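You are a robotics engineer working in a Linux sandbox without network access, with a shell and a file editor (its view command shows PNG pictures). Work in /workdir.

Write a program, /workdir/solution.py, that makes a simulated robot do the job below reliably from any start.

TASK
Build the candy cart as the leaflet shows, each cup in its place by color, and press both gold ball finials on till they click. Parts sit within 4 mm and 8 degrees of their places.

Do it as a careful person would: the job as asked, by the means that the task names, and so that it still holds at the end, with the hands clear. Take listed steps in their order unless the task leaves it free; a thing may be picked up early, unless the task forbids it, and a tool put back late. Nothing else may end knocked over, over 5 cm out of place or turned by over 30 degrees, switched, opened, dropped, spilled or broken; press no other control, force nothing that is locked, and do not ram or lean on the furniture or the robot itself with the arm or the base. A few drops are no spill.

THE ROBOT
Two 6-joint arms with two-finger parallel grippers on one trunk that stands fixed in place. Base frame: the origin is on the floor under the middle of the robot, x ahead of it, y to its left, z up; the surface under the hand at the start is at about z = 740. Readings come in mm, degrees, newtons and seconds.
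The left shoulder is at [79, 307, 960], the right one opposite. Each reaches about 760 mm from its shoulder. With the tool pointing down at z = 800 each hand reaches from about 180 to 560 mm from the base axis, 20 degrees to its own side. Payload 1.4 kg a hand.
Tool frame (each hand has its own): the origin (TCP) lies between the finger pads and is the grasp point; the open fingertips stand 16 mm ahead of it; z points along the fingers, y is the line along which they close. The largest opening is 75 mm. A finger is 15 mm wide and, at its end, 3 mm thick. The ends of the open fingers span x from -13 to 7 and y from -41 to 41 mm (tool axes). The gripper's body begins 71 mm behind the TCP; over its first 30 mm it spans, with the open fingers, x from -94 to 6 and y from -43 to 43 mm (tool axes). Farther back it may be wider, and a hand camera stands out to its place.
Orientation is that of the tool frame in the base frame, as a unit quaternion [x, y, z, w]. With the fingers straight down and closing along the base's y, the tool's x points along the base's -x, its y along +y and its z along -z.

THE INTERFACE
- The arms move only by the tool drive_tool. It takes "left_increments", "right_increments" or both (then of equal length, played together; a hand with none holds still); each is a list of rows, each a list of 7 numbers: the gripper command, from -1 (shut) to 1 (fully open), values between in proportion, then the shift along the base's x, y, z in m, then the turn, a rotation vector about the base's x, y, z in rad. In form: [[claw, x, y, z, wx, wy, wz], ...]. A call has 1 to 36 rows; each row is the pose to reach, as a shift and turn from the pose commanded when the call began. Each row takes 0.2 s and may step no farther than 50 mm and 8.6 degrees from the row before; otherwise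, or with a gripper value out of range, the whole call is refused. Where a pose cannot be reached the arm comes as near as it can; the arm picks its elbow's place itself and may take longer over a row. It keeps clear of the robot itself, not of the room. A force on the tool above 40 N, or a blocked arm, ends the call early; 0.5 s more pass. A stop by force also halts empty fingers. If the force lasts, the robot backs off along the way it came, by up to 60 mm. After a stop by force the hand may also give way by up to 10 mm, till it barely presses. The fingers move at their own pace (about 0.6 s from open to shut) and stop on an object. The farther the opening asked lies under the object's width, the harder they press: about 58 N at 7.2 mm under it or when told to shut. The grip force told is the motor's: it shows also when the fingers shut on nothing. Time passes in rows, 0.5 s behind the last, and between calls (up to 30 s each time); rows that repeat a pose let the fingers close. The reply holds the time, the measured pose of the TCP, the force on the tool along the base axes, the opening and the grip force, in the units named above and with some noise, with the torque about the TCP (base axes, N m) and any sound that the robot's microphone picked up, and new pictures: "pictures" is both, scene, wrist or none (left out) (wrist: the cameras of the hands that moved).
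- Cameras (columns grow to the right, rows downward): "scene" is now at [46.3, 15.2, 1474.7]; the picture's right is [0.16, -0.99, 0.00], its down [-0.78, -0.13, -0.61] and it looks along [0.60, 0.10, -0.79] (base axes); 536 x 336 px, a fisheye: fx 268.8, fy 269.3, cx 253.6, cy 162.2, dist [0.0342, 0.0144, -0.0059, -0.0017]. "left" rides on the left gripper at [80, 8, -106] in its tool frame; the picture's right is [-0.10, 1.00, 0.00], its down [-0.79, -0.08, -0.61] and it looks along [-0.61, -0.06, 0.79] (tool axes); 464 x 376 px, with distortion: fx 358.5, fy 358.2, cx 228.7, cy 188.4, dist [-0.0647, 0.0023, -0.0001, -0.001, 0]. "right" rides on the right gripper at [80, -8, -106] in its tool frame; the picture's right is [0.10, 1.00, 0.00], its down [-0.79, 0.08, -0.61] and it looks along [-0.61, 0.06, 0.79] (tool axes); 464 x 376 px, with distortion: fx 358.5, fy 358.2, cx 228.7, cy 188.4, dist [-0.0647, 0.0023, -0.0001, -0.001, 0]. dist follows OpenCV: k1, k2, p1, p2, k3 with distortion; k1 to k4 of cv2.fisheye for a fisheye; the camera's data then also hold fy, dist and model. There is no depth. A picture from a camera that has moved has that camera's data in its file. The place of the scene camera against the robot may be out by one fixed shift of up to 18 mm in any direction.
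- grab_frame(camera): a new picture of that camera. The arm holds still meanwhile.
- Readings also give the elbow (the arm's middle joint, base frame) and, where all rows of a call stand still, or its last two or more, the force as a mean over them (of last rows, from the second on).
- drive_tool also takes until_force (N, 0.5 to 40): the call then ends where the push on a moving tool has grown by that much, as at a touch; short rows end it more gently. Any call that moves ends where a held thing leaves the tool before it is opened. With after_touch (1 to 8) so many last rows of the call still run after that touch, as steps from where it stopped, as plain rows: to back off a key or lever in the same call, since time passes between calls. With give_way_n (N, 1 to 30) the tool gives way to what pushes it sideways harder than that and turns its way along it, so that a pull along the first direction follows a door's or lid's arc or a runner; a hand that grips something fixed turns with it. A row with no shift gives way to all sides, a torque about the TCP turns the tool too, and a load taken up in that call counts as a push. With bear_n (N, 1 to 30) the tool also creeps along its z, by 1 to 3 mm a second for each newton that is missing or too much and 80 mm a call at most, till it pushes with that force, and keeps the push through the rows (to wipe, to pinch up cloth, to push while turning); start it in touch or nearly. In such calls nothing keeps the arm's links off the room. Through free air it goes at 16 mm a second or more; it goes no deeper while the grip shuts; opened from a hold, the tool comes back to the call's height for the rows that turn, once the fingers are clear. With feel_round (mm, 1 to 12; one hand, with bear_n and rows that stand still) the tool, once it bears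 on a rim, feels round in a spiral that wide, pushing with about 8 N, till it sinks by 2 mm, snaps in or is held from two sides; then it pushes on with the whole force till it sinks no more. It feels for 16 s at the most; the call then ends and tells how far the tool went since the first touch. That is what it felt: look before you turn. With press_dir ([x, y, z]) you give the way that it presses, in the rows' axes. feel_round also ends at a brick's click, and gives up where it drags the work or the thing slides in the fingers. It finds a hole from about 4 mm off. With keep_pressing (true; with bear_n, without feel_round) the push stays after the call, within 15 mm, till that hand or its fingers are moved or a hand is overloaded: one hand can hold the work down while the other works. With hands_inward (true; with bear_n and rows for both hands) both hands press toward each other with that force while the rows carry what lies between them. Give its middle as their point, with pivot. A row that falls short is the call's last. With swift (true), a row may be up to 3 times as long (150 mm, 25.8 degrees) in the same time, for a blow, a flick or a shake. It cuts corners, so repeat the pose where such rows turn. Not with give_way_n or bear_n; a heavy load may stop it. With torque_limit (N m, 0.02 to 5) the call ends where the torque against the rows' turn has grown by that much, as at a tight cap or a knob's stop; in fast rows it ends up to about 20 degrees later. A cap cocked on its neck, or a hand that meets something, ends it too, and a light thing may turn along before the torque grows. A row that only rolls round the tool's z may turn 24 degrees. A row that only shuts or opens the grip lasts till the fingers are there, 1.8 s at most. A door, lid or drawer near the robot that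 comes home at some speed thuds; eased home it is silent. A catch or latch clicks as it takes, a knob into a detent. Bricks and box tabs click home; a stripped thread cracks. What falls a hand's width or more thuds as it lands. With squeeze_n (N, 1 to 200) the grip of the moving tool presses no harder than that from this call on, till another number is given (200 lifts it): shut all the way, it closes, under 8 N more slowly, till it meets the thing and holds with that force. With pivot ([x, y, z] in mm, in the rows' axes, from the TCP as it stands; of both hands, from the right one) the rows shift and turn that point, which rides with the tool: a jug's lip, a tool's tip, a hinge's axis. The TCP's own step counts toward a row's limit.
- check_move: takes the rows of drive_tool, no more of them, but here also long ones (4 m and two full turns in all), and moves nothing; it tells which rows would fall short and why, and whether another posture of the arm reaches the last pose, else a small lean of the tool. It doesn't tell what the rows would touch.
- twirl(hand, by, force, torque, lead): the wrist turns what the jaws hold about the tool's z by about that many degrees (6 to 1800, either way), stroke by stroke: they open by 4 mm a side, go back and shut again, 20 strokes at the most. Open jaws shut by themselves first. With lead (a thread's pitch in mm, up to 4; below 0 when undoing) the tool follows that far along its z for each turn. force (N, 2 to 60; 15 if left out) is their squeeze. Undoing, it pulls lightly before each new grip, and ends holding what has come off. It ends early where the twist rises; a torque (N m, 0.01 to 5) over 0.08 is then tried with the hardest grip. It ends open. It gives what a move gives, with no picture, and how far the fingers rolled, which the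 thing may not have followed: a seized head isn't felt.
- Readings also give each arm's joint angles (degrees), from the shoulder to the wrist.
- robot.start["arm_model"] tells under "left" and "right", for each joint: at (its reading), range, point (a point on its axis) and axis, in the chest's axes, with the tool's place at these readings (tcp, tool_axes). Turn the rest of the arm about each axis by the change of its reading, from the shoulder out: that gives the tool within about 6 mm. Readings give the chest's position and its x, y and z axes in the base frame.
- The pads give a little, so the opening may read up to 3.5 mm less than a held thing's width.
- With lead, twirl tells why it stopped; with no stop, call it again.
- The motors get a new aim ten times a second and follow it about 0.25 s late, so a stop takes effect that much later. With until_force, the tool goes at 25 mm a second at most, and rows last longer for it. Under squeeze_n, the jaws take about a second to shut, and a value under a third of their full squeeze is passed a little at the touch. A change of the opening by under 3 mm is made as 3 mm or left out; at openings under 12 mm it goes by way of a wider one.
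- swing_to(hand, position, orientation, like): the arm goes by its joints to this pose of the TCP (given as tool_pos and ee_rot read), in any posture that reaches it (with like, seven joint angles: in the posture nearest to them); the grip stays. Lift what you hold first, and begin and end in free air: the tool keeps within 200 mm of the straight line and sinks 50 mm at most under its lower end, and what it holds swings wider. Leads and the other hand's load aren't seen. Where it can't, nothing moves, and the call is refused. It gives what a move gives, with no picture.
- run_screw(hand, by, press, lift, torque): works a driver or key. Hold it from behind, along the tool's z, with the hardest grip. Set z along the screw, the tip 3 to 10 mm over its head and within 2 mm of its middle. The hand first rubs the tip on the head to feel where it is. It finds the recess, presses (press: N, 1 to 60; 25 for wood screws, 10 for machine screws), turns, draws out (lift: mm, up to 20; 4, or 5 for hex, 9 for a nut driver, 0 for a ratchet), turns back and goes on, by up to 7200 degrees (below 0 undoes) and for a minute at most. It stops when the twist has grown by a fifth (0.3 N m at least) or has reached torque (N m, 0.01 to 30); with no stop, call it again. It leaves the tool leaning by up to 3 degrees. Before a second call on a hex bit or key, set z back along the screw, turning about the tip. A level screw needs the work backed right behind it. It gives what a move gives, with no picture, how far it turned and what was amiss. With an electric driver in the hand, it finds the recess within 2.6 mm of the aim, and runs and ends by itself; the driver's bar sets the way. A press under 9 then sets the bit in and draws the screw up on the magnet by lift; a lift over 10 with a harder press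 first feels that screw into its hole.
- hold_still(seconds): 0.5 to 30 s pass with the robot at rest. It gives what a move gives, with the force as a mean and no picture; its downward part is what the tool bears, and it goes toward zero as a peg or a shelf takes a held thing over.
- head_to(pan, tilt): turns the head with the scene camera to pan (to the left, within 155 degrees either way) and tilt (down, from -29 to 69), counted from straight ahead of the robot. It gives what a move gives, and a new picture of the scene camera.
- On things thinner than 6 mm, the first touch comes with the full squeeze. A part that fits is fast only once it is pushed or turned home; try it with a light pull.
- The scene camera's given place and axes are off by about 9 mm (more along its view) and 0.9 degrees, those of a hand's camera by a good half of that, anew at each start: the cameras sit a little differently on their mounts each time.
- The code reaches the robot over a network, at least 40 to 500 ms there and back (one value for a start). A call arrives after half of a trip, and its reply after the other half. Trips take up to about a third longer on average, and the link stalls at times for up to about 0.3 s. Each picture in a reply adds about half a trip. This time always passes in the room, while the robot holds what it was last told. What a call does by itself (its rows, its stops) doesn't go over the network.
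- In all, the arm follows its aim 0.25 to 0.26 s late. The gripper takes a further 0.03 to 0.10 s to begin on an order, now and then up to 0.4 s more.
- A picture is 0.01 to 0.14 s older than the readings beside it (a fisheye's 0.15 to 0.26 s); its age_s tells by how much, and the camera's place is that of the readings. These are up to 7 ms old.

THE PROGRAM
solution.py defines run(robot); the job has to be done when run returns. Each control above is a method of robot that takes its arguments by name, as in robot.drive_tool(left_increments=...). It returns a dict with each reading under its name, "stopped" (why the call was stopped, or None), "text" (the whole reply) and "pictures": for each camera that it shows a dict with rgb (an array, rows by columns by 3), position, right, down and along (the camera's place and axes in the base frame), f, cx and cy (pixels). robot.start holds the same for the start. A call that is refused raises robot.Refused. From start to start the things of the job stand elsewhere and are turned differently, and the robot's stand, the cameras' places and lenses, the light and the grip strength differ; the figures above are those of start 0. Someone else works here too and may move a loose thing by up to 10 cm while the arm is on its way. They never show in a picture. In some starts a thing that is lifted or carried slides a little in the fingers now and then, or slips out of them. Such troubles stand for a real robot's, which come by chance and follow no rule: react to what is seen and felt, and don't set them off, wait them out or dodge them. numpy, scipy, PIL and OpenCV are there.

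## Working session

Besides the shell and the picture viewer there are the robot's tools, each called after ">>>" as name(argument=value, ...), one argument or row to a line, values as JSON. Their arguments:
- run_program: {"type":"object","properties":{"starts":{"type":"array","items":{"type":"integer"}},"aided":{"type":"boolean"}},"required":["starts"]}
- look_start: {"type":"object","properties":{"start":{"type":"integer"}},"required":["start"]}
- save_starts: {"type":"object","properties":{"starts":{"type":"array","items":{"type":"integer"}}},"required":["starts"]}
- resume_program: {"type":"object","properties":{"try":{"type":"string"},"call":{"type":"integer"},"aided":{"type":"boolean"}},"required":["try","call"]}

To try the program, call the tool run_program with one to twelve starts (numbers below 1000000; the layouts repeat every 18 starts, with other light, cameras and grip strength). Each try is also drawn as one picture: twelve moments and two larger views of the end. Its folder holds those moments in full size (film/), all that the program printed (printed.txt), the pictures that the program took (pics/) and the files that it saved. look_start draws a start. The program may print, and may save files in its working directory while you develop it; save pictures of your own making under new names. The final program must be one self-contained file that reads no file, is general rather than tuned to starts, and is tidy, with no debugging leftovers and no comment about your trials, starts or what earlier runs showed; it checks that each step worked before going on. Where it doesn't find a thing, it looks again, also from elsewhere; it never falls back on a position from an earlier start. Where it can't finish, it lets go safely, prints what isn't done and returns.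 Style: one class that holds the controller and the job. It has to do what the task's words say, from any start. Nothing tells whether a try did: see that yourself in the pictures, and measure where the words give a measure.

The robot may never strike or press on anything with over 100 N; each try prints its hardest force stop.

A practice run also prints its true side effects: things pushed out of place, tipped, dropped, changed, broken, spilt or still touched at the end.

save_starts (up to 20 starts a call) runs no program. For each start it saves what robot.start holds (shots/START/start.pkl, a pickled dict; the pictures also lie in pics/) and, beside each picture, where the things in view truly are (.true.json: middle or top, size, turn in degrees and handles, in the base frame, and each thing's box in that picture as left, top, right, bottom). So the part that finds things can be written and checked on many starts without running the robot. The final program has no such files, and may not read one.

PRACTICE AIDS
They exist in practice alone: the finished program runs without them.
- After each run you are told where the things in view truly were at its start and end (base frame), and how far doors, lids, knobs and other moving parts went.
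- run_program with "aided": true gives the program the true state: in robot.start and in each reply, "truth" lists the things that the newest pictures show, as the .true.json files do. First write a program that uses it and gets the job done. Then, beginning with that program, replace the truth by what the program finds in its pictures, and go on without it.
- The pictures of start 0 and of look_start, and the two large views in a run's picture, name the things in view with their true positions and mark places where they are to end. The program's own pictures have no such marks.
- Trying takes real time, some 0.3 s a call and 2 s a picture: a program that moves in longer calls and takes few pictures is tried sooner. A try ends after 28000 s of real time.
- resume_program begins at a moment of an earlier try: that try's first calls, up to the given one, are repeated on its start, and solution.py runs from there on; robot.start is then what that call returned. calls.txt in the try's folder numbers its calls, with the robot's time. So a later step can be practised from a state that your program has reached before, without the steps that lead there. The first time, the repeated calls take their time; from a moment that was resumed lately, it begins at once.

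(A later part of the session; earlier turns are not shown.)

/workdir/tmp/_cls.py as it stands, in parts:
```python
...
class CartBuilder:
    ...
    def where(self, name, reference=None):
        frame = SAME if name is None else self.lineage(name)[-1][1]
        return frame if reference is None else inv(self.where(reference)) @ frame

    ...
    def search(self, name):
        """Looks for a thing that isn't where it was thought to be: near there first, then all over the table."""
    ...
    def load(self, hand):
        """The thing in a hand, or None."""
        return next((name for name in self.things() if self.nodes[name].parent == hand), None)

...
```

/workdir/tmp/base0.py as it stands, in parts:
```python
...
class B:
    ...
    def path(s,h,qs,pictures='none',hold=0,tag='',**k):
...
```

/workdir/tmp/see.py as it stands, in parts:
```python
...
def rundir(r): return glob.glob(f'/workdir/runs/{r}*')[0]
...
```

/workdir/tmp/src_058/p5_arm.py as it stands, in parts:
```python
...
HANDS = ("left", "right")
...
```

```bash
cd /workdir/tmp; cp final_060.py ../solution.py; cut -c1-170 ../runs/063_start144/dbg.txt | grep -v "  find"
```

```text
[0] == step survey t=0
[30]   site (array([370., -20.]), 150) 45s
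[30]  take deck left #19 w17 cost 0.8 tilt 10 at [355.8 -31.5 817.1]
[33]  look l deck:0.82/1042/11/3.9
[35]  look l deck:0.81/1081/18/1.5
[40]  look l deck:0.83/1060/5/1.4 deck:0.83/1064/0/1.4
[40]   held 18.0 [-0.5 -0.   0.4 -0.6 -0.2  0.1]
[42]  look l deck:0.81/1075/0/0.2 deck:0.82/1069/0/0.2
[47]  look l deck:0.81/1081/1/1.8
[47] ** put deck l None x0 [0.1 1.  0.  0.1]
[47] == step wheel t=106
[47]  take wheel 2 left #1 w6 cost 1.4 tilt 1 at [244.2 356.2 836.1]
[50]  look l wheel 2:0.54/180/4/1.9
[53]  look l wheel 2:0.50/169/2/0.6
[59]  look l wheel 2:0.49/142/1/1.9 wheel 2:0.44/155/1/3.3
[59]   held 5.2 [-0.2  0.   1.9  0.  -1.   0. ]
[61]  look l deck:0.73/653/3/1.9 wheel 2:0.67/140/0/0.3 wheel 2:0.67/145/1/1.1
[63]  look l deck:0.73/607/2/0.7 wheel 2:0.64/142/0/0.2 wheel 2:0.64/144/0/1.3
[66]  look l deck:0.74/604/2/0.9 wheel 2:0.63/142/0/0.2 wheel 2:0.62/143/0/0.1
[66]   adv 29.0 [  0.5 -35.    0.4   0. ] -> [  0.2 -30.8  -0.2   0.3] 30.8
[68]  look l deck:0.73/608/2/1.4 wheel 2:0.64/141/0/0.0 wheel 2:0.64/140/0/0.1
[68]   adv 24.0 [  0.2 -30.8  -0.2   0.3] -> [  0.3 -30.3  -0.1   1.1] 30.3
[71]  look l deck:0.75/609/21/3.0 wheel 2:0.64/141/0/0.0 wheel 2:0.64/142/1/0.9
[76]   swing wheel 2 1.8 1 [  0.5 -35.6  -0.4   0.3] -> [ -1.4 -24.8  -0.5   0.9]
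[78]  look l deck:0.76/624/1/1.8 wheel 2:0.61/144/0/0.1 wheel 2:0.61/142/1/0.9
[78]   adv 29.0 [ -1.4 -24.8  -0.5   0.9] -> [  0.6 -25.6   0.1   1. ] 25.6
[80]  look l deck:0.77/626/0/0.4 wheel 2:0.61/143/0/0.1 wheel 2:0.61/145/0/1.2
[80]   adv 24.0 [  0.6 -25.6   0.1   1. ] -> [  0.2 -25.   -0.1   0.3] 25.0
[82]  look l deck:0.79/611/1/0.7 wheel 2:0.39/146/3/4.3 wheel 2:0.41/147/1/2.3
[82]   adv -2.0 [  0.2 -25.   -0.1   0.3] -> [-0.7  0.1  1.3  0.3] -0.1
[83]  look l deck:0.79/610/0/0.6 wheel 2:0.41/146/1/3.3 wheel 2:0.43/149/1/1.6
[83]   in hand [-0.1  0.   3.   0.1  0.5  0. ]
[87]  look l deck:0.78/637/1/0.8 wheel 2:0.51/161/2/2.1
[87] ** put wheel 2 l deck x2 [ 0.7 -0.2  0.8  0. ]
[87] == step wheel t=170
[87]  take wheel 1 right #1 w6 cost 1.4 tilt 37 at [244.9 225.7 827. ]
[91]  look r wheel 1:0.65/175/11/5.4
[94]  look r wheel 1:0.61/215/2/1.4
[100]  look r wheel 1:0.67/170/2/1.3 wheel 1:0.67/168/0/1.3
[100]   held 5.2 [-0.   0.   0.3 -0.3  1.   0. ]
[102]  look r deck:0.74/545/7/3.6 wheel 1:0.68/179/1/0.8 wheel 1:0.67/183/1/0.7
[104]  look r deck:0.73/524/0/0.3 wheel 1:0.68/183/1/0.7 wheel 1:0.67/186/1/0.2
[107]  look r deck:0.74/542/0/0.3 wheel 1:0.67/186/0/0.6 wheel 1:0.66/187/1/0.2
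[111]  look r deck:0.76/522/1/0.4 wheel 1:0.67/184/1/0.4 wheel 1:0.70/179/0/0.3
[111]   adv 29.0 [ 0.4 34.5  0.6  0.4] -> [ 0.3 31.  -1.1  0.4] 31.0
[113]  look r deck:0.75/544/0/1.6 wheel 1:0.69/181/0/0.2 wheel 1:0.65/193/0/0.3
[113]   adv 24.0 [ 0.3 31.  -1.1  0.4] -> [ 0.1 30.5 -0.7  0.9] 30.5
[116]  look r deck:0.73/527/18/2.6 wheel 1:0.68/185/0/0.2 wheel 1:0.67/189/1/0.5
[119]  look r deck:0.74/555/2/0.7 wheel 1:0.64/193/0/0.1 wheel 1:0.64/189/0/0.1
[120]   swing wheel 1 1.8 1 [ 0.2 36.  -0.1  0.2] -> [-3.  22.5  1.7  1.8]
[122]  look r deck:0.75/556/4/4.3 wheel 1:0.66/181/0/0.0 wheel 1:0.65/189/1/0.5
[122]   adv 29.0 [-3.  22.5  1.7  1.8] -> [-0.5 27.1 -0.1  0.7] 27.1
[124]  look r deck:0.76/548/0/1.1 wheel 1:0.66/189/0/0.1 wheel 1:0.68/188/0/0.5
[124]   adv 24.0 [-0.5 27.1 -0.1  0.7] -> [-0.3 24.8 -0.2  0.1] 24.8
[126]  look r deck:0.77/628/2/1.2 wheel 1:0.57/186/0/0.3 wheel 1:0.57/194/1/0.9
[126]   adv -2.0 [-0.3 24.8 -0.2  0.1] -> [-0.1  0.3 -0.6  0.4] 0.3
[127]  look r deck:0.76/636/0/0.4 wheel 1:0.55/191/0/0.2 wheel 1:0.57/194/1/0.9
[127]   in hand [ 0.  -0.   0.3 -0.1  0.4  0.1]
[131]  look r deck:0.77/722/1/0.8 wheel 1:0.54/171/0/0.7
[131] ** put wheel 1 r deck x2 [-0.5  0.1 -0.4  0.4]
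[131] == step pin t=243
[131]  take pin 2 left #8 w12.7 cost 5.0 tilt 50 at [ 198.1 -231.3  765.6]
[131]  take board right #5 w4 cost 1.3 tilt 10 at [ 235.  -240.   795.9]
[134]  look r board:0.57/125/10/4.2
[137]  look r board:0.67/131/4/0.9
[145]  look r board:0.58/162/2/1.8 board:0.58/161/0/1.7
[145]   held 3.2 [ 2.1 -0.   0.9  0.1  0.3 -0.1]
[150]  look l pin 2:0.60/38/2/2.0 stand:0.82/552/30/5.3
[156]  look l pin 2:0.60/36/1/0.7 stand:0.80/612/22/3.5
[165]  look l pin 2:0.45/63/1/5.0 pin 2:0.44/60/1/6.0
[165]   held 11.2 [-2.4  0.1 -3.5 -0.1  0.2  0.1]
[167]  look l deck:0.67/633/11/2.7 pin 2:0.32/84/2/9.0 pin 2:0.36/73/3/2.9
[169]  look l deck:0.64/591/6/1.1 pin 2:0.37/64/0/2.5 pin 2:0.40/62/1/3.7 wheel 1:0.27/32/1/0.7
[177]  look l deck:0.64/567/4/0.9 pin 2:0.35/62/1/4.3 pin 2:0.37/56/1/5.3
[179]   adv 7.3 [ 0.   0.2 14.5  0.5] -> [-2.7 -0.5 11.8  0.4] 11.8
[182]  look l deck:0.64/541/3/0.9 pin 2:0.34/64/0/2.6 pin 2:0.35/61/1/3.6 wheel 1:0.28/32/0/0.4
[188]   swing pin 2 1.8 1 [ 0.1  0.1 13.3  1. ] -> [-1.7 -1.3 12.   0.5]
[189]   adv 7.3 [-1.7 -1.3 12.   0.5] -> [-1.5  1.2 11.7  0.5] 11.7
[190]   watch ['left'] [ 174.1 -501.6  989.9] [-0.  0. -1.]
[191]  look l deck:0.65/563/2/0.8 pin 2:0.37/64/0/2.1 pin 2:0.38/59/1/2.3 wheel 1:0.27/41/0/0.4
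[193]  look l deck:0.63/560/1/0.3 pin 2:0.37/62/0/2.9 pin 2:0.35/62/1/4.0
[199]   swing pin 2 1.8 2 [-0.3  0.2 13.1  0.3] -> [ 1.5 -0.6  4.2  0.6]
[200]   adv 7.3 [ 1.5 -0.6  4.2  0.6] -> [ 0.3 -2.1  4.4  0.3] 4.4
[201]   adv 2.3 [ 0.3 -2.1  4.4  0.3] -> [0.5 0.7 3.  0.4] 3.0
[202]   adv -2.0 [0.5 0.7 3.  0.4] -> [ 0.5 -1.   0.3  0.4] 0.3
[203]  look l deck:0.65/435/4/1.4 pin 2:0.44/33/5/4.5 pin 2:0.43/32/1/5.3 wheel 1:0.26/82/1/1.1
[203]   in hand [-2.4  0.  -2.4 -0.  -0.1  0. ]
[207]  look l deck:0.65/571/2/1.0 pin 2:0.46/51/7/3.9 wheel 1:0.26/40/0/0.4
[207] ** put pin 2 l deck x3 [ 0.1  0.1 -0.8  2.2]
[207] == step pin t=367
[211]  look r stand:0.86/137/4/2.3 board:0.57/161/1/0.9 board:0.56/164/0/0.9
[213]  look r stand:0.85/135/1/0.8 board:0.56/163/0/0.6 board:0.55/161/0/0.6
[215]  look r stand:0.87/113/1/0.8 board:0.59/157/0/0.4 board:0.59/159/0/0.3
[223]   adv 6.0 [ 0.8 -1.5 10.   0.5] -> [ 1.  -1.2  5.   0.4] 5.0
[224]   adv 1.0 [ 1.  -1.2  5.   0.4] -> [ 0.7 -1.6  0.5  0.2] 0.5
[225]  look r stand:0.78/130/1/0.5 board:0.53/162/0/0.3 board:0.52/164/0/0.3
[225]   in hand [ 2.8 -0.   0.4  0.4  0.4 -0.1]
[229]  look r stand:0.80/138/2/1.2 board:0.69/129/1/1.6
[229] ** put board r stand x4 [ 0.3 -0.6  0.2  0.2]
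[229]  take pin 1 left #9 w12.7 cost 6.2 tilt 15 at [ 205.5 -125.5  771.7]
[233]  look l pin 1:0.61/50/1/1.9
[237]  look l pin 1:0.59/54/7/3.6
[241]  look l pin 1:0.58/40/6/3.5 pin 1:0.67/43/1/2.0
[241]   held 11.2 [ 1.9 -0.   1.8  0.1 -1.1  0. ]
[243]  look l deck:0.73/744/4/0.8 pin 1:0.59/43/1/2.5 pin 1:0.64/44/0/1.4
[245]  look l deck:0.80/399/15/2.3 pin 1:0.72/34/0/1.5 pin 1:0.77/37/0/2.3
[253]  look l deck:0.82/362/3/1.2 pin 1:0.56/39/1/5.4 pin 1:0.65/42/0/4.2
[258]   adv 7.3 [-0.3 -0.  12.9  0.7] -> [-1.5  0.2 11.5  0.7] 11.5
[261]  look l deck:0.83/383/6/1.5 pin 1:0.55/41/1/2.5 pin 1:0.67/42/0/3.8
[265]   swing pin 1 1.8 1 [ 0.3 -0.4 13.6  0.1] -> [-2.9 -0.5 11.1  0.4]
[266]   adv 7.3 [-2.9 -0.5 11.1  0.4] -> [-1.6  0.8 10.1  0.5] 10.1
[269]   watch ['left', 'right'] [ 246.2 -281.2  911.8] [ 0.2  0.7 -0.7]
[270]  look l deck:0.81/398/6/1.5 pin 1:0.61/41/0/0.6 pin 1:0.67/42/1/2.8
[271]  look r deck:0.61/452/4/2.8 pin 1:0.43/17/0/2.6
[273]  look l deck:0.82/387/4/1.0 pin 1:0.59/44/1/3.1 pin 1:0.67/42/1/3.2
[274]  look r deck:0.62/455/1/0.8 pin 1:0.41/15/1/1.3
[280]  look l deck:0.84/357/8/1.7 pin 1:0.57/41/1/2.4 pin 1:0.60/42/0/3.1
[281]  look r deck:0.62/452/1/0.4 pin 1:0.38/11/0/0.2 wheel 2:0.29/21/0/2.3
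[287]   swing pin 1 1.8 2 [-0.6 -0.1 13.7  0.8] -> [-2.6  0.8 11.3  0.6]
[289]  look l deck:0.75/760/0/0.5 pin 1:0.63/42/0/1.4 pin 1:0.66/42/0/2.9
[290]  look r deck:0.60/459/1/0.5 pin 1:0.35/14/0/0.3
[290]   adv 7.3 [-2.6  0.8 11.3  0.6] -> [-2.7 -0.5 11.   0.3] 11.0
[293]  look l deck:0.82/392/6/1.5 pin 1:0.65/39/0/0.7 pin 1:0.69/38/0/3.0
[294]  look r deck:0.61/458/1/1.0 pin 1:0.38/18/1/3.0
[299]  look l deck:0.82/374/4/1.2 pin 1:0.61/48/2/4.8 pin 1:0.66/40/0/3.7
[300]  look r deck:0.63/467/1/0.8 pin 1:0.36/13/0/0.9 wheel 2:0.29/34/0/1.6
[306]   swing pin 1 1.8 3 [-0.3 -0.1 12.9  1.3] -> [-2.2  0.5 10.8  0.9]
[308]  look l deck:0.75/773/1/1.0 pin 1:0.68/43/1/2.4 pin 1:0.69/43/0/1.8
[309]  look r deck:0.60/439/1/0.7 pin 1:0.34/11/0/1.5
[309]   adv 7.3 [-2.2  0.5 10.8  0.9] -> [-4.5 -0.5 10.6  0.4] 10.6
[312]  look l deck:0.82/391/4/1.2 pin 1:0.64/42/1/3.6 pin 1:0.69/42/0/2.4
[313]  look r deck:0.61/440/1/1.4 pin 1:0.36/14/0/0.6
[317]  look l deck:0.84/378/1/0.6 pin 1:0.62/42/1/4.1 pin 1:0.66/40/0/2.9
[318]  look r deck:0.61/449/0/0.8 pin 1:0.39/12/0/0.6
[326]   swing pin 1 2.5 4 [ 0.6 -0.1 13.9  0.9] -> [ 0.   0.5 10.6  0.2]
[328]  look l deck:0.75/741/1/1.5 pin 1:0.58/42/1/3.2 pin 1:0.62/41/0/2.2
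[329]  look r deck:0.61/434/0/0.2 pin 1:0.21/13/0/1.2
[329]   adv 7.3 [ 0.   0.5 10.6  0.2] -> [-1.8  0.5 10.8  0.4] 10.8
[332]  look l deck:0.84/377/2/0.9 pin 1:0.67/42/1/3.7 pin 1:0.73/42/0/3.0
[333]  look r deck:0.62/446/0/0.4 pin 1:0.31/17/0/3.8
[341]  look l deck:0.74/722/1/0.3 pin 1:0.61/42/0/3.3 pin 1:0.62/42/0/2.5
[342]  look r deck:0.60/444/1/0.5 pin 1:0.25/9/0/1.6
[342]   adv 7.3 [-0.2  0.1 12.4  0.4] -> [-2.3  0.2 10.9  0.3] 10.9
[345]   watch ['left', 'right'] [  88.2 -115.7  909.7] [ 0.7  0.2 -0.7]
[346]  look l deck:0.85/372/3/0.9 pin 1:0.62/42/0/1.6 pin 1:0.62/43/0/1.2
[347]  look r deck:0.52/102/2/2.2 pin 1:0.40/10/0/1.1
[349]  look l deck:0.83/378/10/1.8 pin 1:0.65/42/0/2.2 pin 1:0.66/42/0/1.6
[350]  look r deck:0.57/104/0/0.3 pin 1:0.00/0/0/0.0
[358]  look l deck:0.83/375/5/1.3 pin 1:0.63/41/0/3.0 pin 1:0.66/42/0/2.4
[359]  look r deck:0.53/104/0/0.2 pin 1:0.00/0/0/0.0
[365]   swing pin 1 1.8 6 [ 0.4 -0.2 13.   1.2] -> [-2.6  0.1 10.9  0.6]
[367]  look l deck:0.76/651/0/0.9 pin 1:0.63/41/0/2.6 pin 1:0.67/42/0/1.5
[368]  look r deck:0.60/75/0/0.3 pin 1:0.00/0/0/0.0
[368]   adv 7.3 [-2.6  0.1 10.9  0.6] -> [-3.2  1.1 10.7  0.8] 10.7
[371]  look l deck:0.83/381/0/0.2 pin 1:0.66/42/0/2.4 pin 1:0.68/42/0/1.9
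[372]  look r deck:0.54/89/0/0.5 pin 1:0.00/0/0/0.0
[376]   swing pin 1 3 7 [-0.1  0.2 13.2  0.4] -> [-4.7 -1.8 10.3  0.3]
[378]  look l deck:0.72/766/1/2.6 pin 1:0.64/42/0/1.1 pin 1:0.67/43/0/1.0
[379]  look r deck:0.59/80/1/0.7 pin 1:0.00/0/0/0.0
[379]   adv 7.3 [-4.7 -1.8 10.3  0.3] -> [-5.7 -1.6  9.6  0.7] 9.6
[381]  look l deck:0.73/732/1/2.2 pin 1:0.68/41/0/2.2 pin 1:0.71/42/0/1.4
[382]  look r deck:0.59/70/0/0.1 pin 1:0.00/0/0/0.0
[382]   adv 2.3 [-5.7 -1.6  9.6  0.7] -> [-8.5  0.6  1.6  1.1] 1.6
[384]  look l deck:0.73/712/1/1.8 pin 1:0.67/43/0/1.3 pin 1:0.64/40/0/1.5
[385]  look r deck:0.62/57/0/0.5 pin 1:0.00/0/0/0.0
[385]   adv -2.0 [-8.5  0.6  1.6  1.1] -> [-8.6  0.8 -2.8  1. ] -2.8
[386]  look l deck:0.73/716/0/0.0 pin 1:0.67/40/0/1.6 pin 1:0.71/41/0/2.0
[387]  look r deck:0.59/58/0/0.1 pin 1:0.00/0/0/0.0 wheel 2:0.30/67/0/1.4
[390]  look l deck:0.82/385/0/0.4 pin 1:0.69/40/0/2.4 pin 1:0.63/40/0/1.4
[391]  look r deck:0.52/83/0/0.3 pin 1:0.00/0/0/0.0
[394]  look l deck:0.83/386/2/0.9 pin 1:0.71/40/0/2.5 pin 1:0.69/41/0/2.4
[395]  look r deck:0.53/79/0/0.3 pin 1:0.00/0/0/0.0
[400]   swing pin 1 1.8 8 [-0.5  0.  13.8  0.5] -> [-3.3  2.5 10.4  0.7]
[402]  look l deck:0.77/602/1/1.4 pin 1:0.69/40/0/1.4 pin 1:0.63/43/0/0.4
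[403]  look r deck:0.55/69/1/0.6 pin 1:0.00/0/0/0.0
[403]   adv 7.3 [-3.3  2.5 10.4  0.7] -> [-5.   1.8 10.   0.8] 10.0
[405]  look l deck:0.73/665/3/1.7 pin 1:0.66/40/0/1.4 pin 1:0.67/42/0/0.6
[406]  look r deck:0.55/68/0/0.4 pin 1:0.00/0/0/0.0
[406]   adv 2.3 [-5.   1.8 10.   0.8] -> [-7.3  0.7  6.6  1.1] 6.6
[408]  look l deck:0.75/674/1/2.0 pin 1:0.69/40/0/1.7 pin 1:0.70/41/0/2.6
[409]  look r deck:0.63/57/0/0.7 pin 1:0.00/0/0/0.0
[409]   adv -2.0 [-7.3  0.7  6.6  1.1] -> [-8.6  1.1  0.5  1.1] 0.5
[410]  look l deck:0.75/668/0/0.1 pin 1:0.72/40/0/1.3 pin 1:0.70/43/0/1.3
[411]  look r deck:0.60/58/0/0.7 pin 1:0.00/0/0/0.0
[414]   watch ['left', 'right'] [124.5 -97.1 893. ] [ 0.7  0.2 -0.7]
[415]  look l deck:0.80/408/5/1.3 pin 1:0.64/44/1/1.3 pin 1:0.70/46/0/2.3
[416]  look r deck:0.50/76/1/0.6 pin 1:0.00/0/0/0.0
[418]  look l deck:0.79/394/4/1.2 pin 1:0.69/40/0/2.3 pin 1:0.67/41/0/1.6
[419]  look r deck:0.50/72/1/0.4 pin 1:0.00/0/0/0.0
[427]   swing pin 1 2.5 9 [-0.4  0.8 13.4  0.8] -> [1.9 1.1 5.8 0.6]
[429]  look l deck:0.75/615/2/2.4 pin 1:0.71/41/0/2.7 pin 1:0.67/43/0/1.5
[430]  look r deck:0.56/49/0/0.3 pin 1:0.00/0/0/0.0
[430]   adv 7.3 [1.9 1.1 5.8 0.6] -> [-0.5  1.7  6.   0.4] 6.0
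[432]  look l deck:0.73/633/0/0.2 pin 1:0.71/41/0/2.4 pin 1:0.68/43/0/2.2
[433]  look r deck:0.59/44/0/0.2 pin 1:0.00/0/0/0.0
[433]   adv 2.3 [-0.5  1.7  6.   0.4] -> [-0.5  1.5  2.6  0.3] 2.6
[435]  look l deck:0.73/634/1/0.4 pin 1:0.70/41/0/1.8 pin 1:0.72/41/0/1.9
[436]  look r deck:0.56/45/0/0.4 pin 1:0.00/0/0/0.0
[436]   adv -2.0 [-0.5  1.5  2.6  0.3] -> [-0.5  1.4 -1.9  0.3] -1.9
[437]  look l deck:0.73/637/0/0.2 pin 1:0.71/40/0/1.7 pin 1:0.73/41/0/1.9
[438]  look r deck:0.57/44/0/0.2 pin 1:0.00/0/0/0.0
[438]   in hand [ 3.7 -0.   2.1  0.2 -6.7  0. ]
[442]  look l deck:0.77/358/3/1.8 pin 1:0.64/48/6/3.0
[443]  look r deck:0.45/73/0/0.4 pin 1:0.00/0/0/0.0
[443] ** put pin 1 l deck x10 [-0.5  0.6 -0.1  2.1]
[443] == step handle t=699
[443] == end t=699
[443] ** real 986 cpu 202
```

```bash
cd /workdir/tmp; export OMP_NUM_THREADS=1; cat > mv.py <<'E'
from see import *
f=open(rundir(sys.argv[1])+'/moves.pkl','rb'); lo,hi=int(sys.argv[2]),int(sys.argv[3])
while True:
    try: m=pickle.load(f)
    except EOFError: break
    if lo<=m['n']<=hi and m['hand']==sys.argv[4]:
        goal=m['path'][-1]
        print(m['n'],m['who'][:14].ljust(14),'want',goal-m['q0'],'got',m['q']-m['q0'],'aim-q',m['aim']-m['q'],'lag',m['lag'],'sag',m['sag'])
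E
python3 mv.py 063_start144 146 178 left;  python3 mv.py 063_start144 243 260 left
```

```text
148 go<go          want [124.02  70.43 -57.47 -16.66 -50.25 -83.34] got [124.22  69.91 -57.36 -16.46 -50.24 -83.55] aim-q [ 0.13  1.23  0.14 -0.52 -0.42 -0.07] lag [0.28 0.73 0.62 0.42 0.39 0.37] sag [ 0.07 -0.03 -0.37  0.11 -0.03  0.13]
151 glide<take     want [ 0.03  0.87 -0.23 -0.65 -0.13  0.12] got [-0.01  0.67 -1.26 -0.24 -0.06  0.12] aim-q [ 0.01  1.1   0.02 -0.8  -0.48  0.54] lag [0.26 0.77 0.61 0.44 0.39 0.36] sag [ 0.    0.13 -0.4   0.05 -0.03  0.18]
152 nudge<take     want [ 0.    0.65  0.    0.38 -0.17  0.  ] got [ 0.06  0.3   0.65  0.43 -0.03  0.05] aim-q [-0.05  1.31 -0.74  0.31 -0.58  0.13] lag [0.26 0.77 0.61 0.44 0.39 0.36] sag [ 0.    0.19 -0.09 -0.08 -0.05  0.18]
153 nudge<take     want [ 0.    0.    0.   -0.43  0.16  0.  ] got [-0.13  0.03  0.38 -0.93  0.18  0.08] aim-q [ 0.13  0.28 -0.59 -0.03  0.26  0.09] lag [0.26 0.77 0.61 0.44 0.39 0.36] sag [-0.01  0.31 -0.2  -0.1  -0.1   0.17]
154 nudge<take     want [ 0.    0.    0.    0.   -0.66 -0.13] got [-0.01  0.27 -0.15 -0.07 -0.66 -0.17] aim-q [ 0.03  0.03 -0.12  0.15 -0.5  -0.17] lag [0.26 0.77 0.61 0.44 0.39 0.36] sag [ 0.02  0.3  -0.27  0.08 -0.11  0.16]
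155 nudge<take     want [ 0.    0.    0.    0.   -0.46  0.  ] got [ 0.06 -0.07 -0.32  0.22 -0.28  0.08] aim-q [-0.04  0.32  0.07 -0.12 -0.68  0.09] lag [0.26 0.77 0.61 0.44 0.39 0.36] sag [ 0.02  0.26 -0.24  0.09 -0.11  0.17]
157 glide<take     want [ 1.56  0.44  1.68 -3.25  0.72  1.35] got [ 0.38  0.03  1.07 -1.37 -0.08  1.75] aim-q [ 1.45  1.45  1.04 -2.27  1.01  0.12] lag [0.26 0.77 0.61 0.44 0.39 0.36] sag [ 0.01  0.27 -0.19  0.06 -0.17  0.15]
158 nudge<take     want [ 1.05  0.65  0.   -1.22  0.64 -0.48] got [ 0.32 -0.07 -0.01 -0.52  0.55 -0.3 ] aim-q [ 1.01  1.76 -0.18 -1.09  0.31 -0.38] lag [0.26 0.77 0.61 0.44 0.39 0.36] sag [ 0.01  0.27 -0.19  0.06 -0.17  0.15]
159 nudge<take     want [ 0.73  0.76  0.   -0.75  0.   -0.27] got [ 0.08  0.36 -0.7   0.15 -0.18 -0.17] aim-q [ 1.23  1.69  0.52 -1.59  0.04 -0.36] lag [0.33 0.77 0.61 0.5  0.39 0.36] sag [ 0.27  0.52 -0.19 -0.19 -0.14  0.09]
160 nudge<take     want [ 0.61  0.78  0.   -0.37  0.   -0.29] got [ 1.45  1.47 -0.01 -0.73 -0.02 -0.55] aim-q [-0.03  0.74 -0.05 -0.65 -0.08 -0.04] lag [0.33 0.77 0.61 0.5  0.39 0.36] sag [ 0.49  0.66 -0.06 -0.51 -0.11  0.06]
161 nudge<take     want [-0.65 -0.48  0.    0.    0.    1.02] got [-0.35 -0.57  0.01  0.01 -0.05  0.91] aim-q [-0.43 -0.26 -0.07 -0.39 -0.05  0.61] lag [0.33 0.77 0.61 0.5  0.39 0.36] sag [ 0.19  0.42 -0.06 -0.38 -0.1   0.15]
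162 nudge<take     want [-0.3   0.    0.    0.    0.18  0.14] got [-0.32  0.49 -0.7   0.37 -0.05  0.54] aim-q [-0.21 -0.04  0.63 -0.75  0.53  0.16] lag [0.33 0.77 0.61 0.5  0.39 0.37] sag [ 0.09  0.45 -0.06 -0.38 -0.09  0.18]
164 glide<take     want [-0.01 -2.12 -1.26  3.39  0.   -0.02] got [ 0.15 -1.53 -1.31  3.09 -0.03  0.15] aim-q [-0.06 -1.   -0.5   0.36  0.02 -0.11] lag [0.33 0.77 0.61 0.5  0.39 0.37] sag [ 0.1   0.37  0.06 -0.45 -0.01  0.05]
166 go<go          want [-44.08 -31.54  50.77  -1.85   1.56 -24.11] got [-43.98 -31.81  51.59  -2.33   1.72 -24.1 ] aim-q [ 0.3  -0.36 -0.13 -0.4  -0.55  0.39] lag [0.33 0.82 0.61 0.52 0.39 0.37] sag [ 0.07  0.19  0.07 -0.35 -0.01  0.02]
168 glide<line_up  want [ 0.37  1.26 -0.25 -1.09 -0.37  0.62] got [ 0.5   1.    0.41 -2.26 -0.32  0.69] aim-q [ 0.23  1.35 -1.38  0.47 -0.49  0.32] lag [0.32 0.82 0.55 0.49 0.39 0.37] sag [ 0.04  0.27 -0.17 -0.21 -0.05  0.02]
170 nudge<line_up  want [0.   0.   0.   0.46 0.22 0.  ] got [-0.12 -0.34  0.48  0.31  0.32  0.23] aim-q [ 0.12  0.69 -0.85  0.69  0.22 -0.23] lag [0.32 0.84 0.55 0.4  0.39 0.37] sag [ 0.    0.35 -0.37  0.14 -0.07  0.  ]
171 nudge<line_up  want [ 0.    0.    0.    0.   -0.25 -0.96] got [-0.03 -0.02 -0.04  0.2  -0.19 -0.8 ] aim-q [ 0.06  0.43 -0.41 -0.   -0.55 -0.56] lag [0.32 0.84 0.55 0.4  0.39 0.37] sag [ 0.02  0.41 -0.45  0.19 -0.1  -0.04]
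172 nudge<line_up  want [ 0.    0.11  0.   -0.42 -0.21  0.69] got [ 0.    0.23 -0.02 -0.28 -0.2   0.47] aim-q [ 0.03  1.13 -0.43 -0.38 -0.52  0.49] lag [0.32 0.84 0.55 0.4  0.39 0.37] sag [ 0.03  0.41 -0.45  0.16 -0.12 -0.09]
173 nudge<line_up  want [ 0.   -0.12  0.    0.    0.   -0.2 ] got [-0.07  0.03 -0.37  0.71  0.02 -0.65] aim-q [ 0.1  -0.61 -0.07 -0.61 -0.15  0.06] lag [0.32 0.84 0.55 0.4  0.39 0.37] sag [ 0.03  0.37 -0.44  0.11 -0.13 -0.02]
174 nudge<line_up  want [ 0.    0.    0.    0.   -0.1  -0.37] got [ 0.09 -0.14  0.22 -0.34 -0.13  0.03] aim-q [-0.05  0.46 -0.6   0.32 -0.49 -0.62] lag [0.32 0.84 0.55 0.4  0.39 0.37] sag [ 0.04  0.32 -0.38 -0.02 -0.13  0.14]
175 nudge<line_up  want [ 0.    0.    0.    0.    0.2  -0.25] got [-0.07  0.09 -0.17 -0.02  0.07 -0.47] aim-q [ 0.09  0.25 -0.25  0.06  0.39 -0.15] lag [0.32 0.84 0.55 0.4  0.39 0.37] sag [ 0.03  0.34 -0.42  0.04 -0.12  0.  ]
176 nudge<line_up  want [ 0.    0.11  0.    0.   -0.05  0.72] got [ 0.02  0.21  0.01 -0.04  0.01  0.75] aim-q [ 0.01  1.07 -0.4   0.09 -0.09  0.41] lag [0.32 0.84 0.55 0.4  0.39 0.37] sag [ 0.04  0.33 -0.39  0.04 -0.08  0.08]
178 nudge<line_up  want [ 0.   -0.15  0.    0.    0.27  1.02] got [ 0.03 -0.46  0.17  0.01  0.33  0.95] aim-q [ 0.01 -0.23 -0.56  0.04  0.25  0.51] lag [0.32 0.84 0.55 0.4  0.39 0.37] sag [ 0.03  0.29 -0.39  0.05 -0.08  0.07]
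244 glide<line_up  want [ 0.39  1.07  0.19 -1.01  0.21  0.59] got [ 0.34  0.99  0.32 -0.87 -0.05  0.45] aim-q [ 0.22  0.72  0.39 -0.47  0.64  0.46] lag [0.26 0.8  0.54 0.34 0.37 0.38] sag [-0.09 -0.16 -0.03  0.01  0.   -0.06]
246 nudge<line_up  want [ 0.    0.    0.   -0.24 -0.66  0.  ] got [-0.1  -0.49  0.84 -0.58 -0.68  0.04] aim-q [ 0.03  0.36 -0.9  -0.04 -0.27 -0.06] lag [0.26 0.8  0.54 0.35 0.37 0.38] sag [-0.08 -0.13 -0.06 -0.03  0.08 -0.02]
247 nudge<line_up  want [ 0.    0.    0.   -0.36 -0.25  0.  ] got [-0.07  0.    0.   -0.71 -0.02 -0.12] aim-q [ 0.01 -0.05 -0.21  0.09 -0.52  0.1 ] lag [0.26 0.8  0.54 0.35 0.37 0.38] sag [-0.06 -0.05 -0.21  0.09  0.09 -0.02]
248 nudge<line_up  want [ 0.   -0.12  0.    0.35 -0.4   0.  ] got [-0.01 -0.01 -0.67  1.23 -0.29  0.01] aim-q [-0.04 -0.96  0.46 -0.31 -0.46 -0.01] lag [0.26 0.8  0.54 0.35 0.37 0.38] sag [-0.05 -0.05 -0.21  0.21  0.01 -0.  ]
249 nudge<line_up  want [ 0.    0.24  0.   -0.26 -0.15  0.  ] got [ 0.04  0.33 -0.34 -0.34 -0.09  0.11] aim-q [-0.09  0.63  0.25 -0.38 -0.46 -0.11] lag [0.26 0.8  0.54 0.35 0.37 0.38] sag [-0.05 -0.08 -0.09 -0.09 -0.03 -0.  ]
250 nudge<line_up  want [ 0.    0.13  0.    0.3   0.   -0.13] got [ 0.05  0.06 -0.12  0.18  0.12 -0.29] aim-q [-0.1   0.76  0.09  0.4  -0.17 -0.24] lag [0.26 0.8  0.54 0.35 0.37 0.38] sag [-0.05 -0.12 -0.03 -0.07 -0.05 -0.02]
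251 nudge<line_up  want [0.   0.16 0.   0.22 0.   0.22] got [-0.05 -0.03  0.11  0.05 -0.03  0.22] aim-q [-0.01  0.91 -0.12  0.5  -0.04  0.41] lag [0.26 0.8  0.54 0.35 0.37 0.38] sag [-0.06 -0.09 -0.01 -0.03 -0.07  0.03]
252 nudge<line_up  want [0.   0.15 0.   0.   0.   0.44] got [ 0.06  0.06  0.    0.1  -0.06  0.64] aim-q [-0.11  0.87 -0.03 -0.07 -0.01  0.22] lag [0.26 0.8  0.54 0.35 0.37 0.38] sag [-0.05 -0.02 -0.03  0.03 -0.07  0.03]
254 nudge<line_up  want [ 0.    0.12  0.    0.21  0.26 -0.33] got [ 0.14  0.13  0.31  0.16  0.35 -0.37] aim-q [-0.2   0.8  -0.34  0.42  0.22 -0.39] lag [0.26 0.8  0.54 0.35 0.37 0.38] sag [-0.06  0.01 -0.03  0.01 -0.06 -0.04]
255 nudge<line_up  want [ 0.   -0.18  0.    0.    0.16 -0.5 ] got [-0.05 -0.11 -0.03  0.08  0.05 -0.62] aim-q [-0.04 -0.87 -0.06 -0.05  0.39 -0.28] lag [0.26 0.8  0.54 0.35 0.37 0.38] sag [-0.09  0.   -0.09  0.03 -0.09 -0.02]
256 nudge<line_up  want [ 0.    0.    0.   -0.2   0.07  0.53] got [ 0.07  0.1  -0.02 -0.35  0.1   0.64] aim-q [-0.15 -0.11 -0.06 -0.19  0.29  0.29] lag [0.26 0.8  0.54 0.35 0.37 0.38] sag [-0.08 -0.02 -0.08  0.02 -0.05  0.02]
257 nudge<line_up  want [0.   0.   0.   0.   0.2  0.58] got [-0.11 -0.16  0.22 -0.18 -0.    0.24] aim-q [ 0.01  0.12 -0.3   0.25  0.52  0.7 ] lag [0.26 0.8  0.54 0.35 0.37 0.38] sag [-0.09 -0.04 -0.08  0.07 -0.06 -0.02]
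258 glide<advance  want [ 0.36 -0.02  1.52 -1.6   0.72 -0.12] got [ 0.56 -0.17  1.01 -1.08  1.39 -0.13] aim-q [-0.01  0.16  0.93 -0.77 -0.3  -0.23] lag [0.26 0.8  0.54 0.35 0.37 0.38] sag [-0.07 -0.01 -0.12  0.1   0.01  0.1 ]
259 glide<insert   want [-0.   -0.24 -0.42  0.66  0.   -0.  ] got [-0.03 -0.17 -0.23  0.77  0.08  0.07] aim-q [-0.04 -0.89 -0.84  0.35 -0.07  0.03] lag [0.26 0.8  0.54 0.35 0.37 0.38] sag [-0.07 -0.01 -0.12  0.1   0.01  0.1 ]
260 glide<line_up  want [-0.17 -0.16  0.04 -0.11 -0.76 -0.07] got [-0.27  0.09 -0.22  0.12 -0.66 -0.22] aim-q [-0.24 -1.07  0.11 -0.47 -0.46 -0.13] lag [0.26 0.8  0.54 0.35 0.37 0.38] sag [-0.07 -0.01 -0.12  0.1   0.01  0.1 ]
```

```bash
cd /workdir/tmp; export OMP_NUM_THREADS=1; cat > mv2.py <<'E'
from see import *
import re
for d in sorted(glob.glob('/workdir/runs/04[5-8]*')+glob.glob('/workdir/runs/05[5]*')+glob.glob('/workdir/runs/063*')):
    if not os.path.exists(d+'/moves.pkl'): continue
    f=open(d+'/moves.pkl','rb'); R={h:[] for h in HANDS}
    while True:
        try: m=pickle.load(f)
        except EOFError: break
        if m['who'].startswith('nudge'):
            w=m['path'][-1]-m['q0']; R[m['hand']].append(np.where(np.abs(w)<0.05,m['q']-m['q0'],np.nan))
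    t=open(d+'/dbg.txt').read(); c=[l.split() for l in open(d+'/calls.txt')]
    dt=np.diff([float(x[1]) for x in c]); g=np.array([x[3]=='grab_frame' for x in c[1:]])
    print(d[14:],*[f'{h[0]} {len(R[h]):3d} {np.sqrt(np.nanmean(np.array(R[h])**2,0))}' for h in HANDS if R[h]],'grab',np.median(dt[g]).round(2),'pins',re.findall(r'put pin \d \w deck x(\d+)',t))
E
python3 mv2.py
```

```text
045_start106 l  69 [0.06 0.1  0.22 0.22 0.07 0.08] r  71 [0.09 0.1  0.18 0.19 0.12 0.1 ] grab 0.5 pins ['1', '1']
045_start107 l  33 [0.09 0.06 0.18 0.19 0.15 0.07] r  66 [0.09 0.09 0.13 0.16 0.09 0.08] grab 0.1 pins ['1', '1']
045_start108 l  73 [0.08 0.12 0.2  0.18 0.13 0.11] r  40 [0.09 0.12 0.17 0.2  0.09 0.07] grab 0.1 pins ['3', '1']
045_start109 l  58 [0.08 0.08 0.15 0.16 0.08 0.06] r  73 [0.08 0.1  0.2  0.23 0.09 0.07] grab 0.4 pins ['1', '1']
045_start110 l  80 [0.07 0.1  0.38 0.38 0.07 0.09] r 204 [0.07 0.08 0.27 0.33 0.1  0.16] grab 0.2 pins ['1', '2']
045_start111 l  99 [0.08 0.1  0.19 0.19 0.09 0.08] r  23 [0.1  0.1  0.14 0.29 0.08 0.12] grab 0.4 pins ['1', '2']
046_start112 l  50 [0.08 0.04 0.1  0.15 0.08 0.06] grab 0.1 pins ['3']
046_start113 l  72 [0.08 0.07 0.24 0.27 0.09 0.08] r  50 [0.1  0.09 0.13 0.29 0.08 0.08] grab 0.1 pins ['1', '1']
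046_start114 l  72 [0.08 0.1  0.18 0.18 0.09 0.09] r  88 [0.08 0.14 0.29 0.2  0.11 0.07] grab 0.2 pins ['1', '1']
046_start115 l 140 [0.09 0.12 0.21 0.17 0.09 0.09] r  45 [0.06 0.12 0.42 0.34 0.08 0.09] grab 0.3 pins ['2', '2']
046_start116 l  46 [0.07 0.07 0.15 0.19 0.04 0.09] r  73 [0.08 0.1  0.16 0.21 0.11 0.08] grab 0.1 pins ['4', '1']
046_start117 l  76 [0.09 0.09 0.22 0.25 0.08 0.07] r 133 [0.08 0.1  0.23 0.22 0.09 0.08] grab 0.3 pins ['2', '2']
047_start112 l  89 [0.08 0.15 0.26 0.3  0.1  0.07] r  43 [0.09 0.11 0.18 0.21 0.06 0.09] grab 0.1 pins ['2']
048_start118 l  41 [0.09 0.06 0.1  0.14 0.13 0.07] r  82 [0.08 0.1  0.21 0.25 0.08 0.07] grab 0.2 pins ['1', '2']
048_start119 l  34 [0.09 0.08 0.13 0.13 0.04 0.11] r  78 [0.08 0.1  0.24 0.23 0.1  0.07] grab 0.2 pins ['2', '3']
048_start120 l  55 [0.06 0.09 0.2  0.26 0.07 0.08] r  68 [0.07 0.12 0.21 0.24 0.08 0.08] grab 0.1 pins ['1', '2']
048_start121 l  56 [0.1  0.06 0.11 0.13 0.1  0.1 ] r  45 [0.08 0.12 0.53 0.47 0.08 0.07] grab 0.5 pins ['1', '2']
048_start122 l  66 [0.07 0.08 0.18 0.18 0.08 0.07] r  57 [0.1  0.08 0.16 0.18 0.09 0.08] grab 0.1 pins ['1', '2']
048_start123 l 104 [0.07 0.1  0.29 0.26 0.08 0.06] r  82 [0.06 0.1  0.23 0.23 0.11 0.09] grab 0.5 pins ['2', '1']
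055_start130 l  80 [0.08 0.1  0.14 0.17 0.11 0.08] r 143 [0.07 0.14 0.24 0.21 0.08 0.1 ] grab 0.4 pins ['1', '12']
055_start131 l  74 [0.08 0.07 0.17 0.23 0.12 0.08] r  67 [0.08 0.1  0.19 0.21 0.07 0.08] grab 0.1 pins ['2']
055_start132 l  47 [0.07 0.07 0.13 0.17 0.07 0.06] r  26 [0.07 0.11 0.23 0.2  0.08 0.08] grab 0.3 pins ['1', '1']
055_start133 l  88 [0.07 0.12 0.22 0.19 0.1  0.07] r  97 [0.06 0.4  0.76 0.54 0.14 0.08] grab 0.4 pins ['3', '1']
063_start144 l 115 [0.06 0.22 0.34 0.28 0.06 0.11] r  22 [0.14 0.07 0.09 0.08 0.04 0.18] grab 0.1 pins ['3', '10']
```

```bash
cd /workdir; python3 - <<'E'
import glob,re
for d in sorted(glob.glob('runs/0[3-6]*')):
    try: L=open(d+'/dbg.txt').read().splitlines()
    except: continue
    start=None
    for i,l in enumerate(L):
        if ' take pin' in l: start=i
        m=re.search(r'put pin \d \w deck x(\d+)',l)
        if start is not None and (m and int(m[1])>=4 or "pin" in l and "won't go in" in l) and d>='runs/034':
            print('=====',d,L[start][:80],'|',l[:70])
            if 'start144' in d: continue
            out=[]
            for x in L[start:i]:
                k=re.search(r'(swing pin \d \S+ \d+|adv \S+) \[.*\] -> \[(.*?)\]',x)
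                if k: v=[float(a) for a in k[2].split()]; out.append(('\n  S'+k[1].split()[-1] if 'swing' in k[1] else 'a')+f'({v[0]:.1f},{v[1]:.1f},{v[2]:.1f})')
                if 'in hand' in x or 'held' in x: out.append(x.split(']',1)[1])
            print(' '.join(out))
E
```

```text
===== runs/034_start54 [108]  take pin 2 left #8 w12.7 cost 4.7 tilt 50 at [ 198.3 -231.4  765.6] | [202] ** put pin 2 l deck x5 [-0.4 -0.6 -0.1  2.1]
   held 3.2 [-0.5 -0.   1.2  0.1  0.2 -0. ]    held 11.3 [-0.8  0.1  0.3 -0.1  1.   0. ] a(-0.5,0.7,12.5) 
  S1(-2.3,-1.1,12.4) a(-2.6,0.9,12.5) 
  S2(-0.4,0.0,11.9) a(-0.2,-0.3,11.4) 
  S3(-1.4,-1.3,11.4) a(-1.4,-0.3,11.3) 
  S4(0.8,-1.1,7.1) a(-0.4,-1.1,7.2) a(-0.5,-0.4,5.4) a(-0.5,-0.7,4.2) a(-0.5,0.1,4.3) 
  S0(-0.0,-1.3,4.3) a(-0.5,0.1,4.2) 
  S0(-0.3,-0.8,4.3) a(-0.6,0.2,4.1)    in hand [ 0.5 -0.   2.6  0.2 -7.5 -0.1]
===== runs/034_start54 [224]  take pin 1 left #9 w12.7 cost 6.1 tilt 15 at [ 205.3 -125.4  771.7] | [351] !! TROUBLE the pin 1 won't go in
   held 11.0 [ 1.5 -0.1  2.   1.  -5.7  0.2] a(-1.8,1.4,12.2) 
  S1(-1.6,-0.1,12.9) a(-0.6,0.3,11.8) 
  S2(-0.4,1.3,12.6) a(-0.7,1.1,12.0) 
  S3(0.1,1.2,12.0) a(-0.5,0.0,12.2) 
  S4(-1.6,-0.2,11.9) a(-2.8,-0.8,12.3) a(0.4,0.8,12.1) 
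  S6(-1.6,-0.9,12.6) a(-0.6,0.7,12.1) 
  S7(-7.0,-0.1,10.0) a(-5.0,1.4,10.4) 
  S8(-2.8,1.5,12.0) a(-2.9,-0.0,11.7) 
  S9(-0.7,0.3,12.2) a(-0.4,-0.6,11.7) 
  S10(-0.7,-0.4,11.7) a(-1.1,-0.3,11.8) 
  S11(-2.2,2.0,9.7) a(-3.4,1.9,10.7)
===== runs/034_start58 [281]  take pin 2 right #7 w12.7 cost 3.3 tilt 40 at [595.7 -44.7 766.6] | [427] ** put pin 2 r deck x7 [ 0.3 -0.6 -1.2  2.6]
   held 11.2 [ 0.5  0.   1.  -0.1 -0.1  0.1] a(-0.1,-0.7,10.2) 
  S1(0.3,0.5,11.1) a(-1.7,0.0,11.4) 
  S2(2.9,-1.9,10.3) a(0.5,-1.0,13.5) 
  S3(0.5,1.4,11.6) a(-1.1,-2.4,15.0) 
  S4(2.2,1.7,9.8) a(-1.3,-4.0,15.6) a(-0.0,-1.9,13.6) 
  S6(2.4,1.8,6.0) a(0.1,-2.6,4.9) a(0.7,-1.8,2.1) a(0.6,-1.9,-1.2)    in hand [ 1.9 -0.1 -0.3  0.2 -1.6 -0.1]
===== runs/036_start67 [146]  take pin 1 right #0 w12.7 cost 2.6 tilt 30 at [ 248.9 -294.   767.4] | [356] !! TROUBLE the pin 1 won't go in
   held 11.0 [-1.1 -0.  -1.7 -0.  -0.5 -0. ] a(-0.3,-0.1,11.6) 
  S1(1.4,-0.6,11.8) a(1.2,-1.2,11.7) 
  S2(0.8,0.3,11.2) a(1.9,-0.4,11.2) 
  S3(0.8,0.8,11.7) a(2.5,-2.5,11.9) 
  S4(2.5,0.6,11.1) a(0.5,-2.1,12.5) a(1.0,-0.3,11.4) 
  S6(1.6,-1.1,11.1) a(2.5,-0.7,11.7) 
  S7(0.8,-2.1,12.2) a(1.8,-3.2,12.1) 
  S8(4.9,-0.5,9.6) a(6.2,-1.4,9.6) a(5.6,-1.7,10.4) 
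  S9(5.8,-1.5,8.7) a(3.6,-2.7,11.5) 
  S10(1.4,-0.8,11.6) a(2.5,-1.9,12.1) 
  S11(3.6,2.4,9.0) a(5.0,-0.3,10.7)
===== runs/036_start67 [365]  take pin 1 right #0 w12.7 cost 2.5 tilt 30 at [ 248.8 -293.6  767.4] | [559] ** put pin 1 r deck x11 [ 0.8 -0.1 -0.2  1.5]
   held 11.0 [-0.6  0.  -0.7 -0.1 -0.6 -0. ] a(-0.2,-1.8,12.1) 
  S1(0.9,-1.7,12.8) a(1.2,-0.7,11.6) 
  S2(1.1,-0.1,12.1) a(2.3,-1.6,12.2) 
  S3(1.8,0.7,11.6) a(3.6,-1.7,11.7) 
  S4(2.2,0.4,11.2) a(3.1,-2.1,12.0) a(1.7,-2.0,12.3) 
  S6(2.3,-1.6,11.5) a(2.0,-0.7,12.0) 
  S7(2.1,-2.2,12.0) a(2.2,-0.8,12.0) 
  S8(0.7,0.2,12.4) a(1.0,-1.8,12.4) 
  S9(0.3,-1.9,12.5) a(0.7,-2.6,12.4) 
  S10(2.3,0.2,5.2) a(-0.0,0.2,5.5) a(0.4,0.3,1.4) a(0.4,0.3,-0.6)    in hand [-0.4  0.  -0.8 -0.2 -1.9 -0.1]
===== runs/036_start69 [181]  take pin 2 left #10 w12.7 cost 3.3 tilt 10 at [413.2  27.  771.9] | [464] !! TROUBLE the pin 2 won't go in
   held 11.3 [-0.2  0.  -0.5  0.  -2.4 -0. ] a(-2.7,0.6,11.0) 
  S1(-3.5,-1.7,9.3) a(-3.7,1.3,9.0) a(-3.6,-0.2,7.5) a(-4.5,-0.1,0.9) 
  S2(-2.0,0.5,10.5) a(-3.6,0.1,10.3) 
  S3(-1.0,0.2,10.6) a(-3.1,0.4,10.4) 
  S4(0.5,-1.2,6.9) a(-7.5,-0.6,4.9) a(-7.9,-0.8,0.9) a(-4.7,-0.9,9.7) a(-7.1,0.2,6.2) a(-7.9,1.4,2.7) a(-8.0,0.6,-0.9) 
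  S6(-1.5,-0.9,10.5) a(-6.0,-0.5,8.5) a(-7.8,-0.3,4.5) a(-8.0,0.6,1.9) a(-8.1,-0.3,-1.1) 
  S7(-3.7,-2.4,6.6) a(-7.2,0.4,6.4) a(-7.6,0.7,5.0) a(-8.1,0.5,0.6) 
  S8(-0.7,0.4,11.4) a(-4.5,0.8,9.9) a(-7.9,1.0,4.0) a(-8.1,0.6,-1.1) 
  S9(-2.2,0.9,10.0) a(-4.9,-1.8,10.2) 
  S10(-3.6,-0.9,7.3) a(-7.2,-2.0,6.9) a(-7.9,0.2,4.8) a(-8.1,0.9,-0.5) 
  S11(0.0,3.3,7.3) a(-8.2,3.7,6.0) a(-8.0,1.9,2.9) a(-8.0,0.9,-0.4)
===== runs/037_start85 [135]  take pin 1 left #7 w12.7 cost 3.2 tilt 40 at [535.4  -7.9 766.6] | [258] ** put pin 1 l deck x8 [ 0.4  0.4 -0.9  1.4]
   held 11.2 [-1.5 -0.   1.  -0.  -0.6  0. ] a(-2.8,1.3,11.1) 
  S1(-1.1,-1.1,12.6) a(0.1,0.5,11.8) 
  S2(-0.4,0.2,12.1) a(-1.2,-0.3,11.6) 
  S3(0.1,2.3,11.8) a(-1.6,0.3,11.2) 
  S4(-1.4,1.2,11.3) a(-2.8,0.9,11.0) a(-1.2,-0.8,11.6) 
  S6(0.2,-0.8,11.9) a(-1.0,-1.0,11.7) 
  S7(0.3,-1.0,8.5) a(-0.5,1.3,6.8) a(0.4,0.8,1.4) a(0.2,0.8,-0.6)    in hand [ 0.3  0.1 -0.4 -0.1 -3.7  0. ]
===== runs/037_start87 [145]  take pin 1 left #1 w12.7 cost 3.2 tilt 20 at [427.5 163.2 768. ] | [225] ** put pin 1 l deck x4 [-0.4  0.3  0.6  1.2]
   held 11.0 [ 0.7  0.  -0.6 -0.1 -0.6 -0. ] a(0.2,0.4,12.3) 
  S1(-0.7,-0.1,12.6) a(-0.7,0.0,11.7) 
  S2(1.2,2.5,12.1) a(2.4,0.6,12.1) 
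  S3(2.3,2.1,3.9) a(0.0,1.6,4.8) a(0.3,1.6,0.7)    in hand [ 2.1 -0.  -1.1  0.1 -2.6  0. ]
===== runs/046_start116 [108]  take pin 1 right #9 w12.7 cost 4.9 tilt 15 at [ 418.2 -162.3  771.7] | [203] ** put pin 1 r deck x4 [-0.3  0.1  0.2  1.1]
   held 11.0 [-0.1 -0.   0.3  0.1 -0.4  0. ] a(0.0,2.6,10.3) 
  S1(4.1,-3.2,9.0) a(3.7,0.4,8.6) a(5.6,0.0,6.0) a(4.7,1.0,0.6) 
  S2(3.7,-1.3,9.8) a(5.4,-1.7,9.5) a(8.0,-0.1,5.1) a(8.5,0.4,-0.9) 
  S3(-1.7,-0.5,6.3) a(-0.0,-0.3,3.7) a(0.0,-0.5,2.2) a(-0.1,-0.5,-1.0)    in hand [ 0.3 -0.   0.2 -0.1 -0.7 -0. ]
===== runs/055_start130 [131]  take pin 2 right #8 w12.7 cost 3.6 tilt 50 at [595.6 -41.8 765.6] | [437] ** put pin 2 r deck x12 [ 0.2  0.6 -0.7  1.4]
   held 11.5 [-1.4 -0.   0.6  0.  -0.1  0. ] a(1.7,-1.7,10.7) 
  S1(-1.0,-1.4,13.5) a(-1.9,-0.7,13.2) 
  S2(-2.0,1.3,13.1) a(-4.2,0.8,12.7) 
  S3(0.0,2.9,3.4) a(-9.1,0.9,2.9) a(-8.7,1.1,0.8) 
  S4(-0.7,0.3,12.9) a(-3.3,-0.7,12.8) a(-2.9,-1.6,13.2) 
  S6(-3.8,-1.4,9.9) a(-7.0,-0.8,9.7) a(-8.5,-2.3,5.5) a(-8.7,-2.0,3.3) a(-8.8,-1.8,3.4) 
  S0(-5.2,-1.3,3.7) a(-8.8,-1.7,3.2) 
  S0(-5.3,-1.3,3.8) a(-8.8,-1.7,3.2) 
  S7(-3.9,0.1,4.2) a(-13.9,-0.8,1.0) a(-8.7,-1.0,3.1) a(-8.7,-1.5,3.0) a(-8.7,-1.6,3.0) 
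  S0(-5.9,-1.2,2.7) a(-8.9,-1.8,3.0) 
  S0(-5.6,-1.3,3.2) a(-8.9,-1.7,3.1) 
  S8(-1.9,-3.7,13.1) a(-4.5,-2.6,12.7) 
  S9(-1.1,-2.1,12.5) a(-4.1,-0.5,12.4) 
  S10(-0.2,3.8,3.7) a(-10.0,-0.2,2.9) a(-8.7,0.1,1.8) a(-8.7,-0.1,1.6) a(-8.8,0.4,1.2) 
  S0(-5.7,-0.0,1.4) a(-8.7,0.1,1.1) 
  S11(-1.6,2.4,11.3) a(-0.5,1.5,6.3) a(-0.6,0.9,-0.0)    in hand [-3.1  0.   0.8 -0.1  1.9  0.1]
===== runs/063_start144 [229]  take pin 1 left #9 w12.7 cost 6.2 tilt 15 at [ 205.5 -125.5  771.7] | [443] ** put pin 1 l deck x10 [-0.5  0.6 -0.1  2.1]
```

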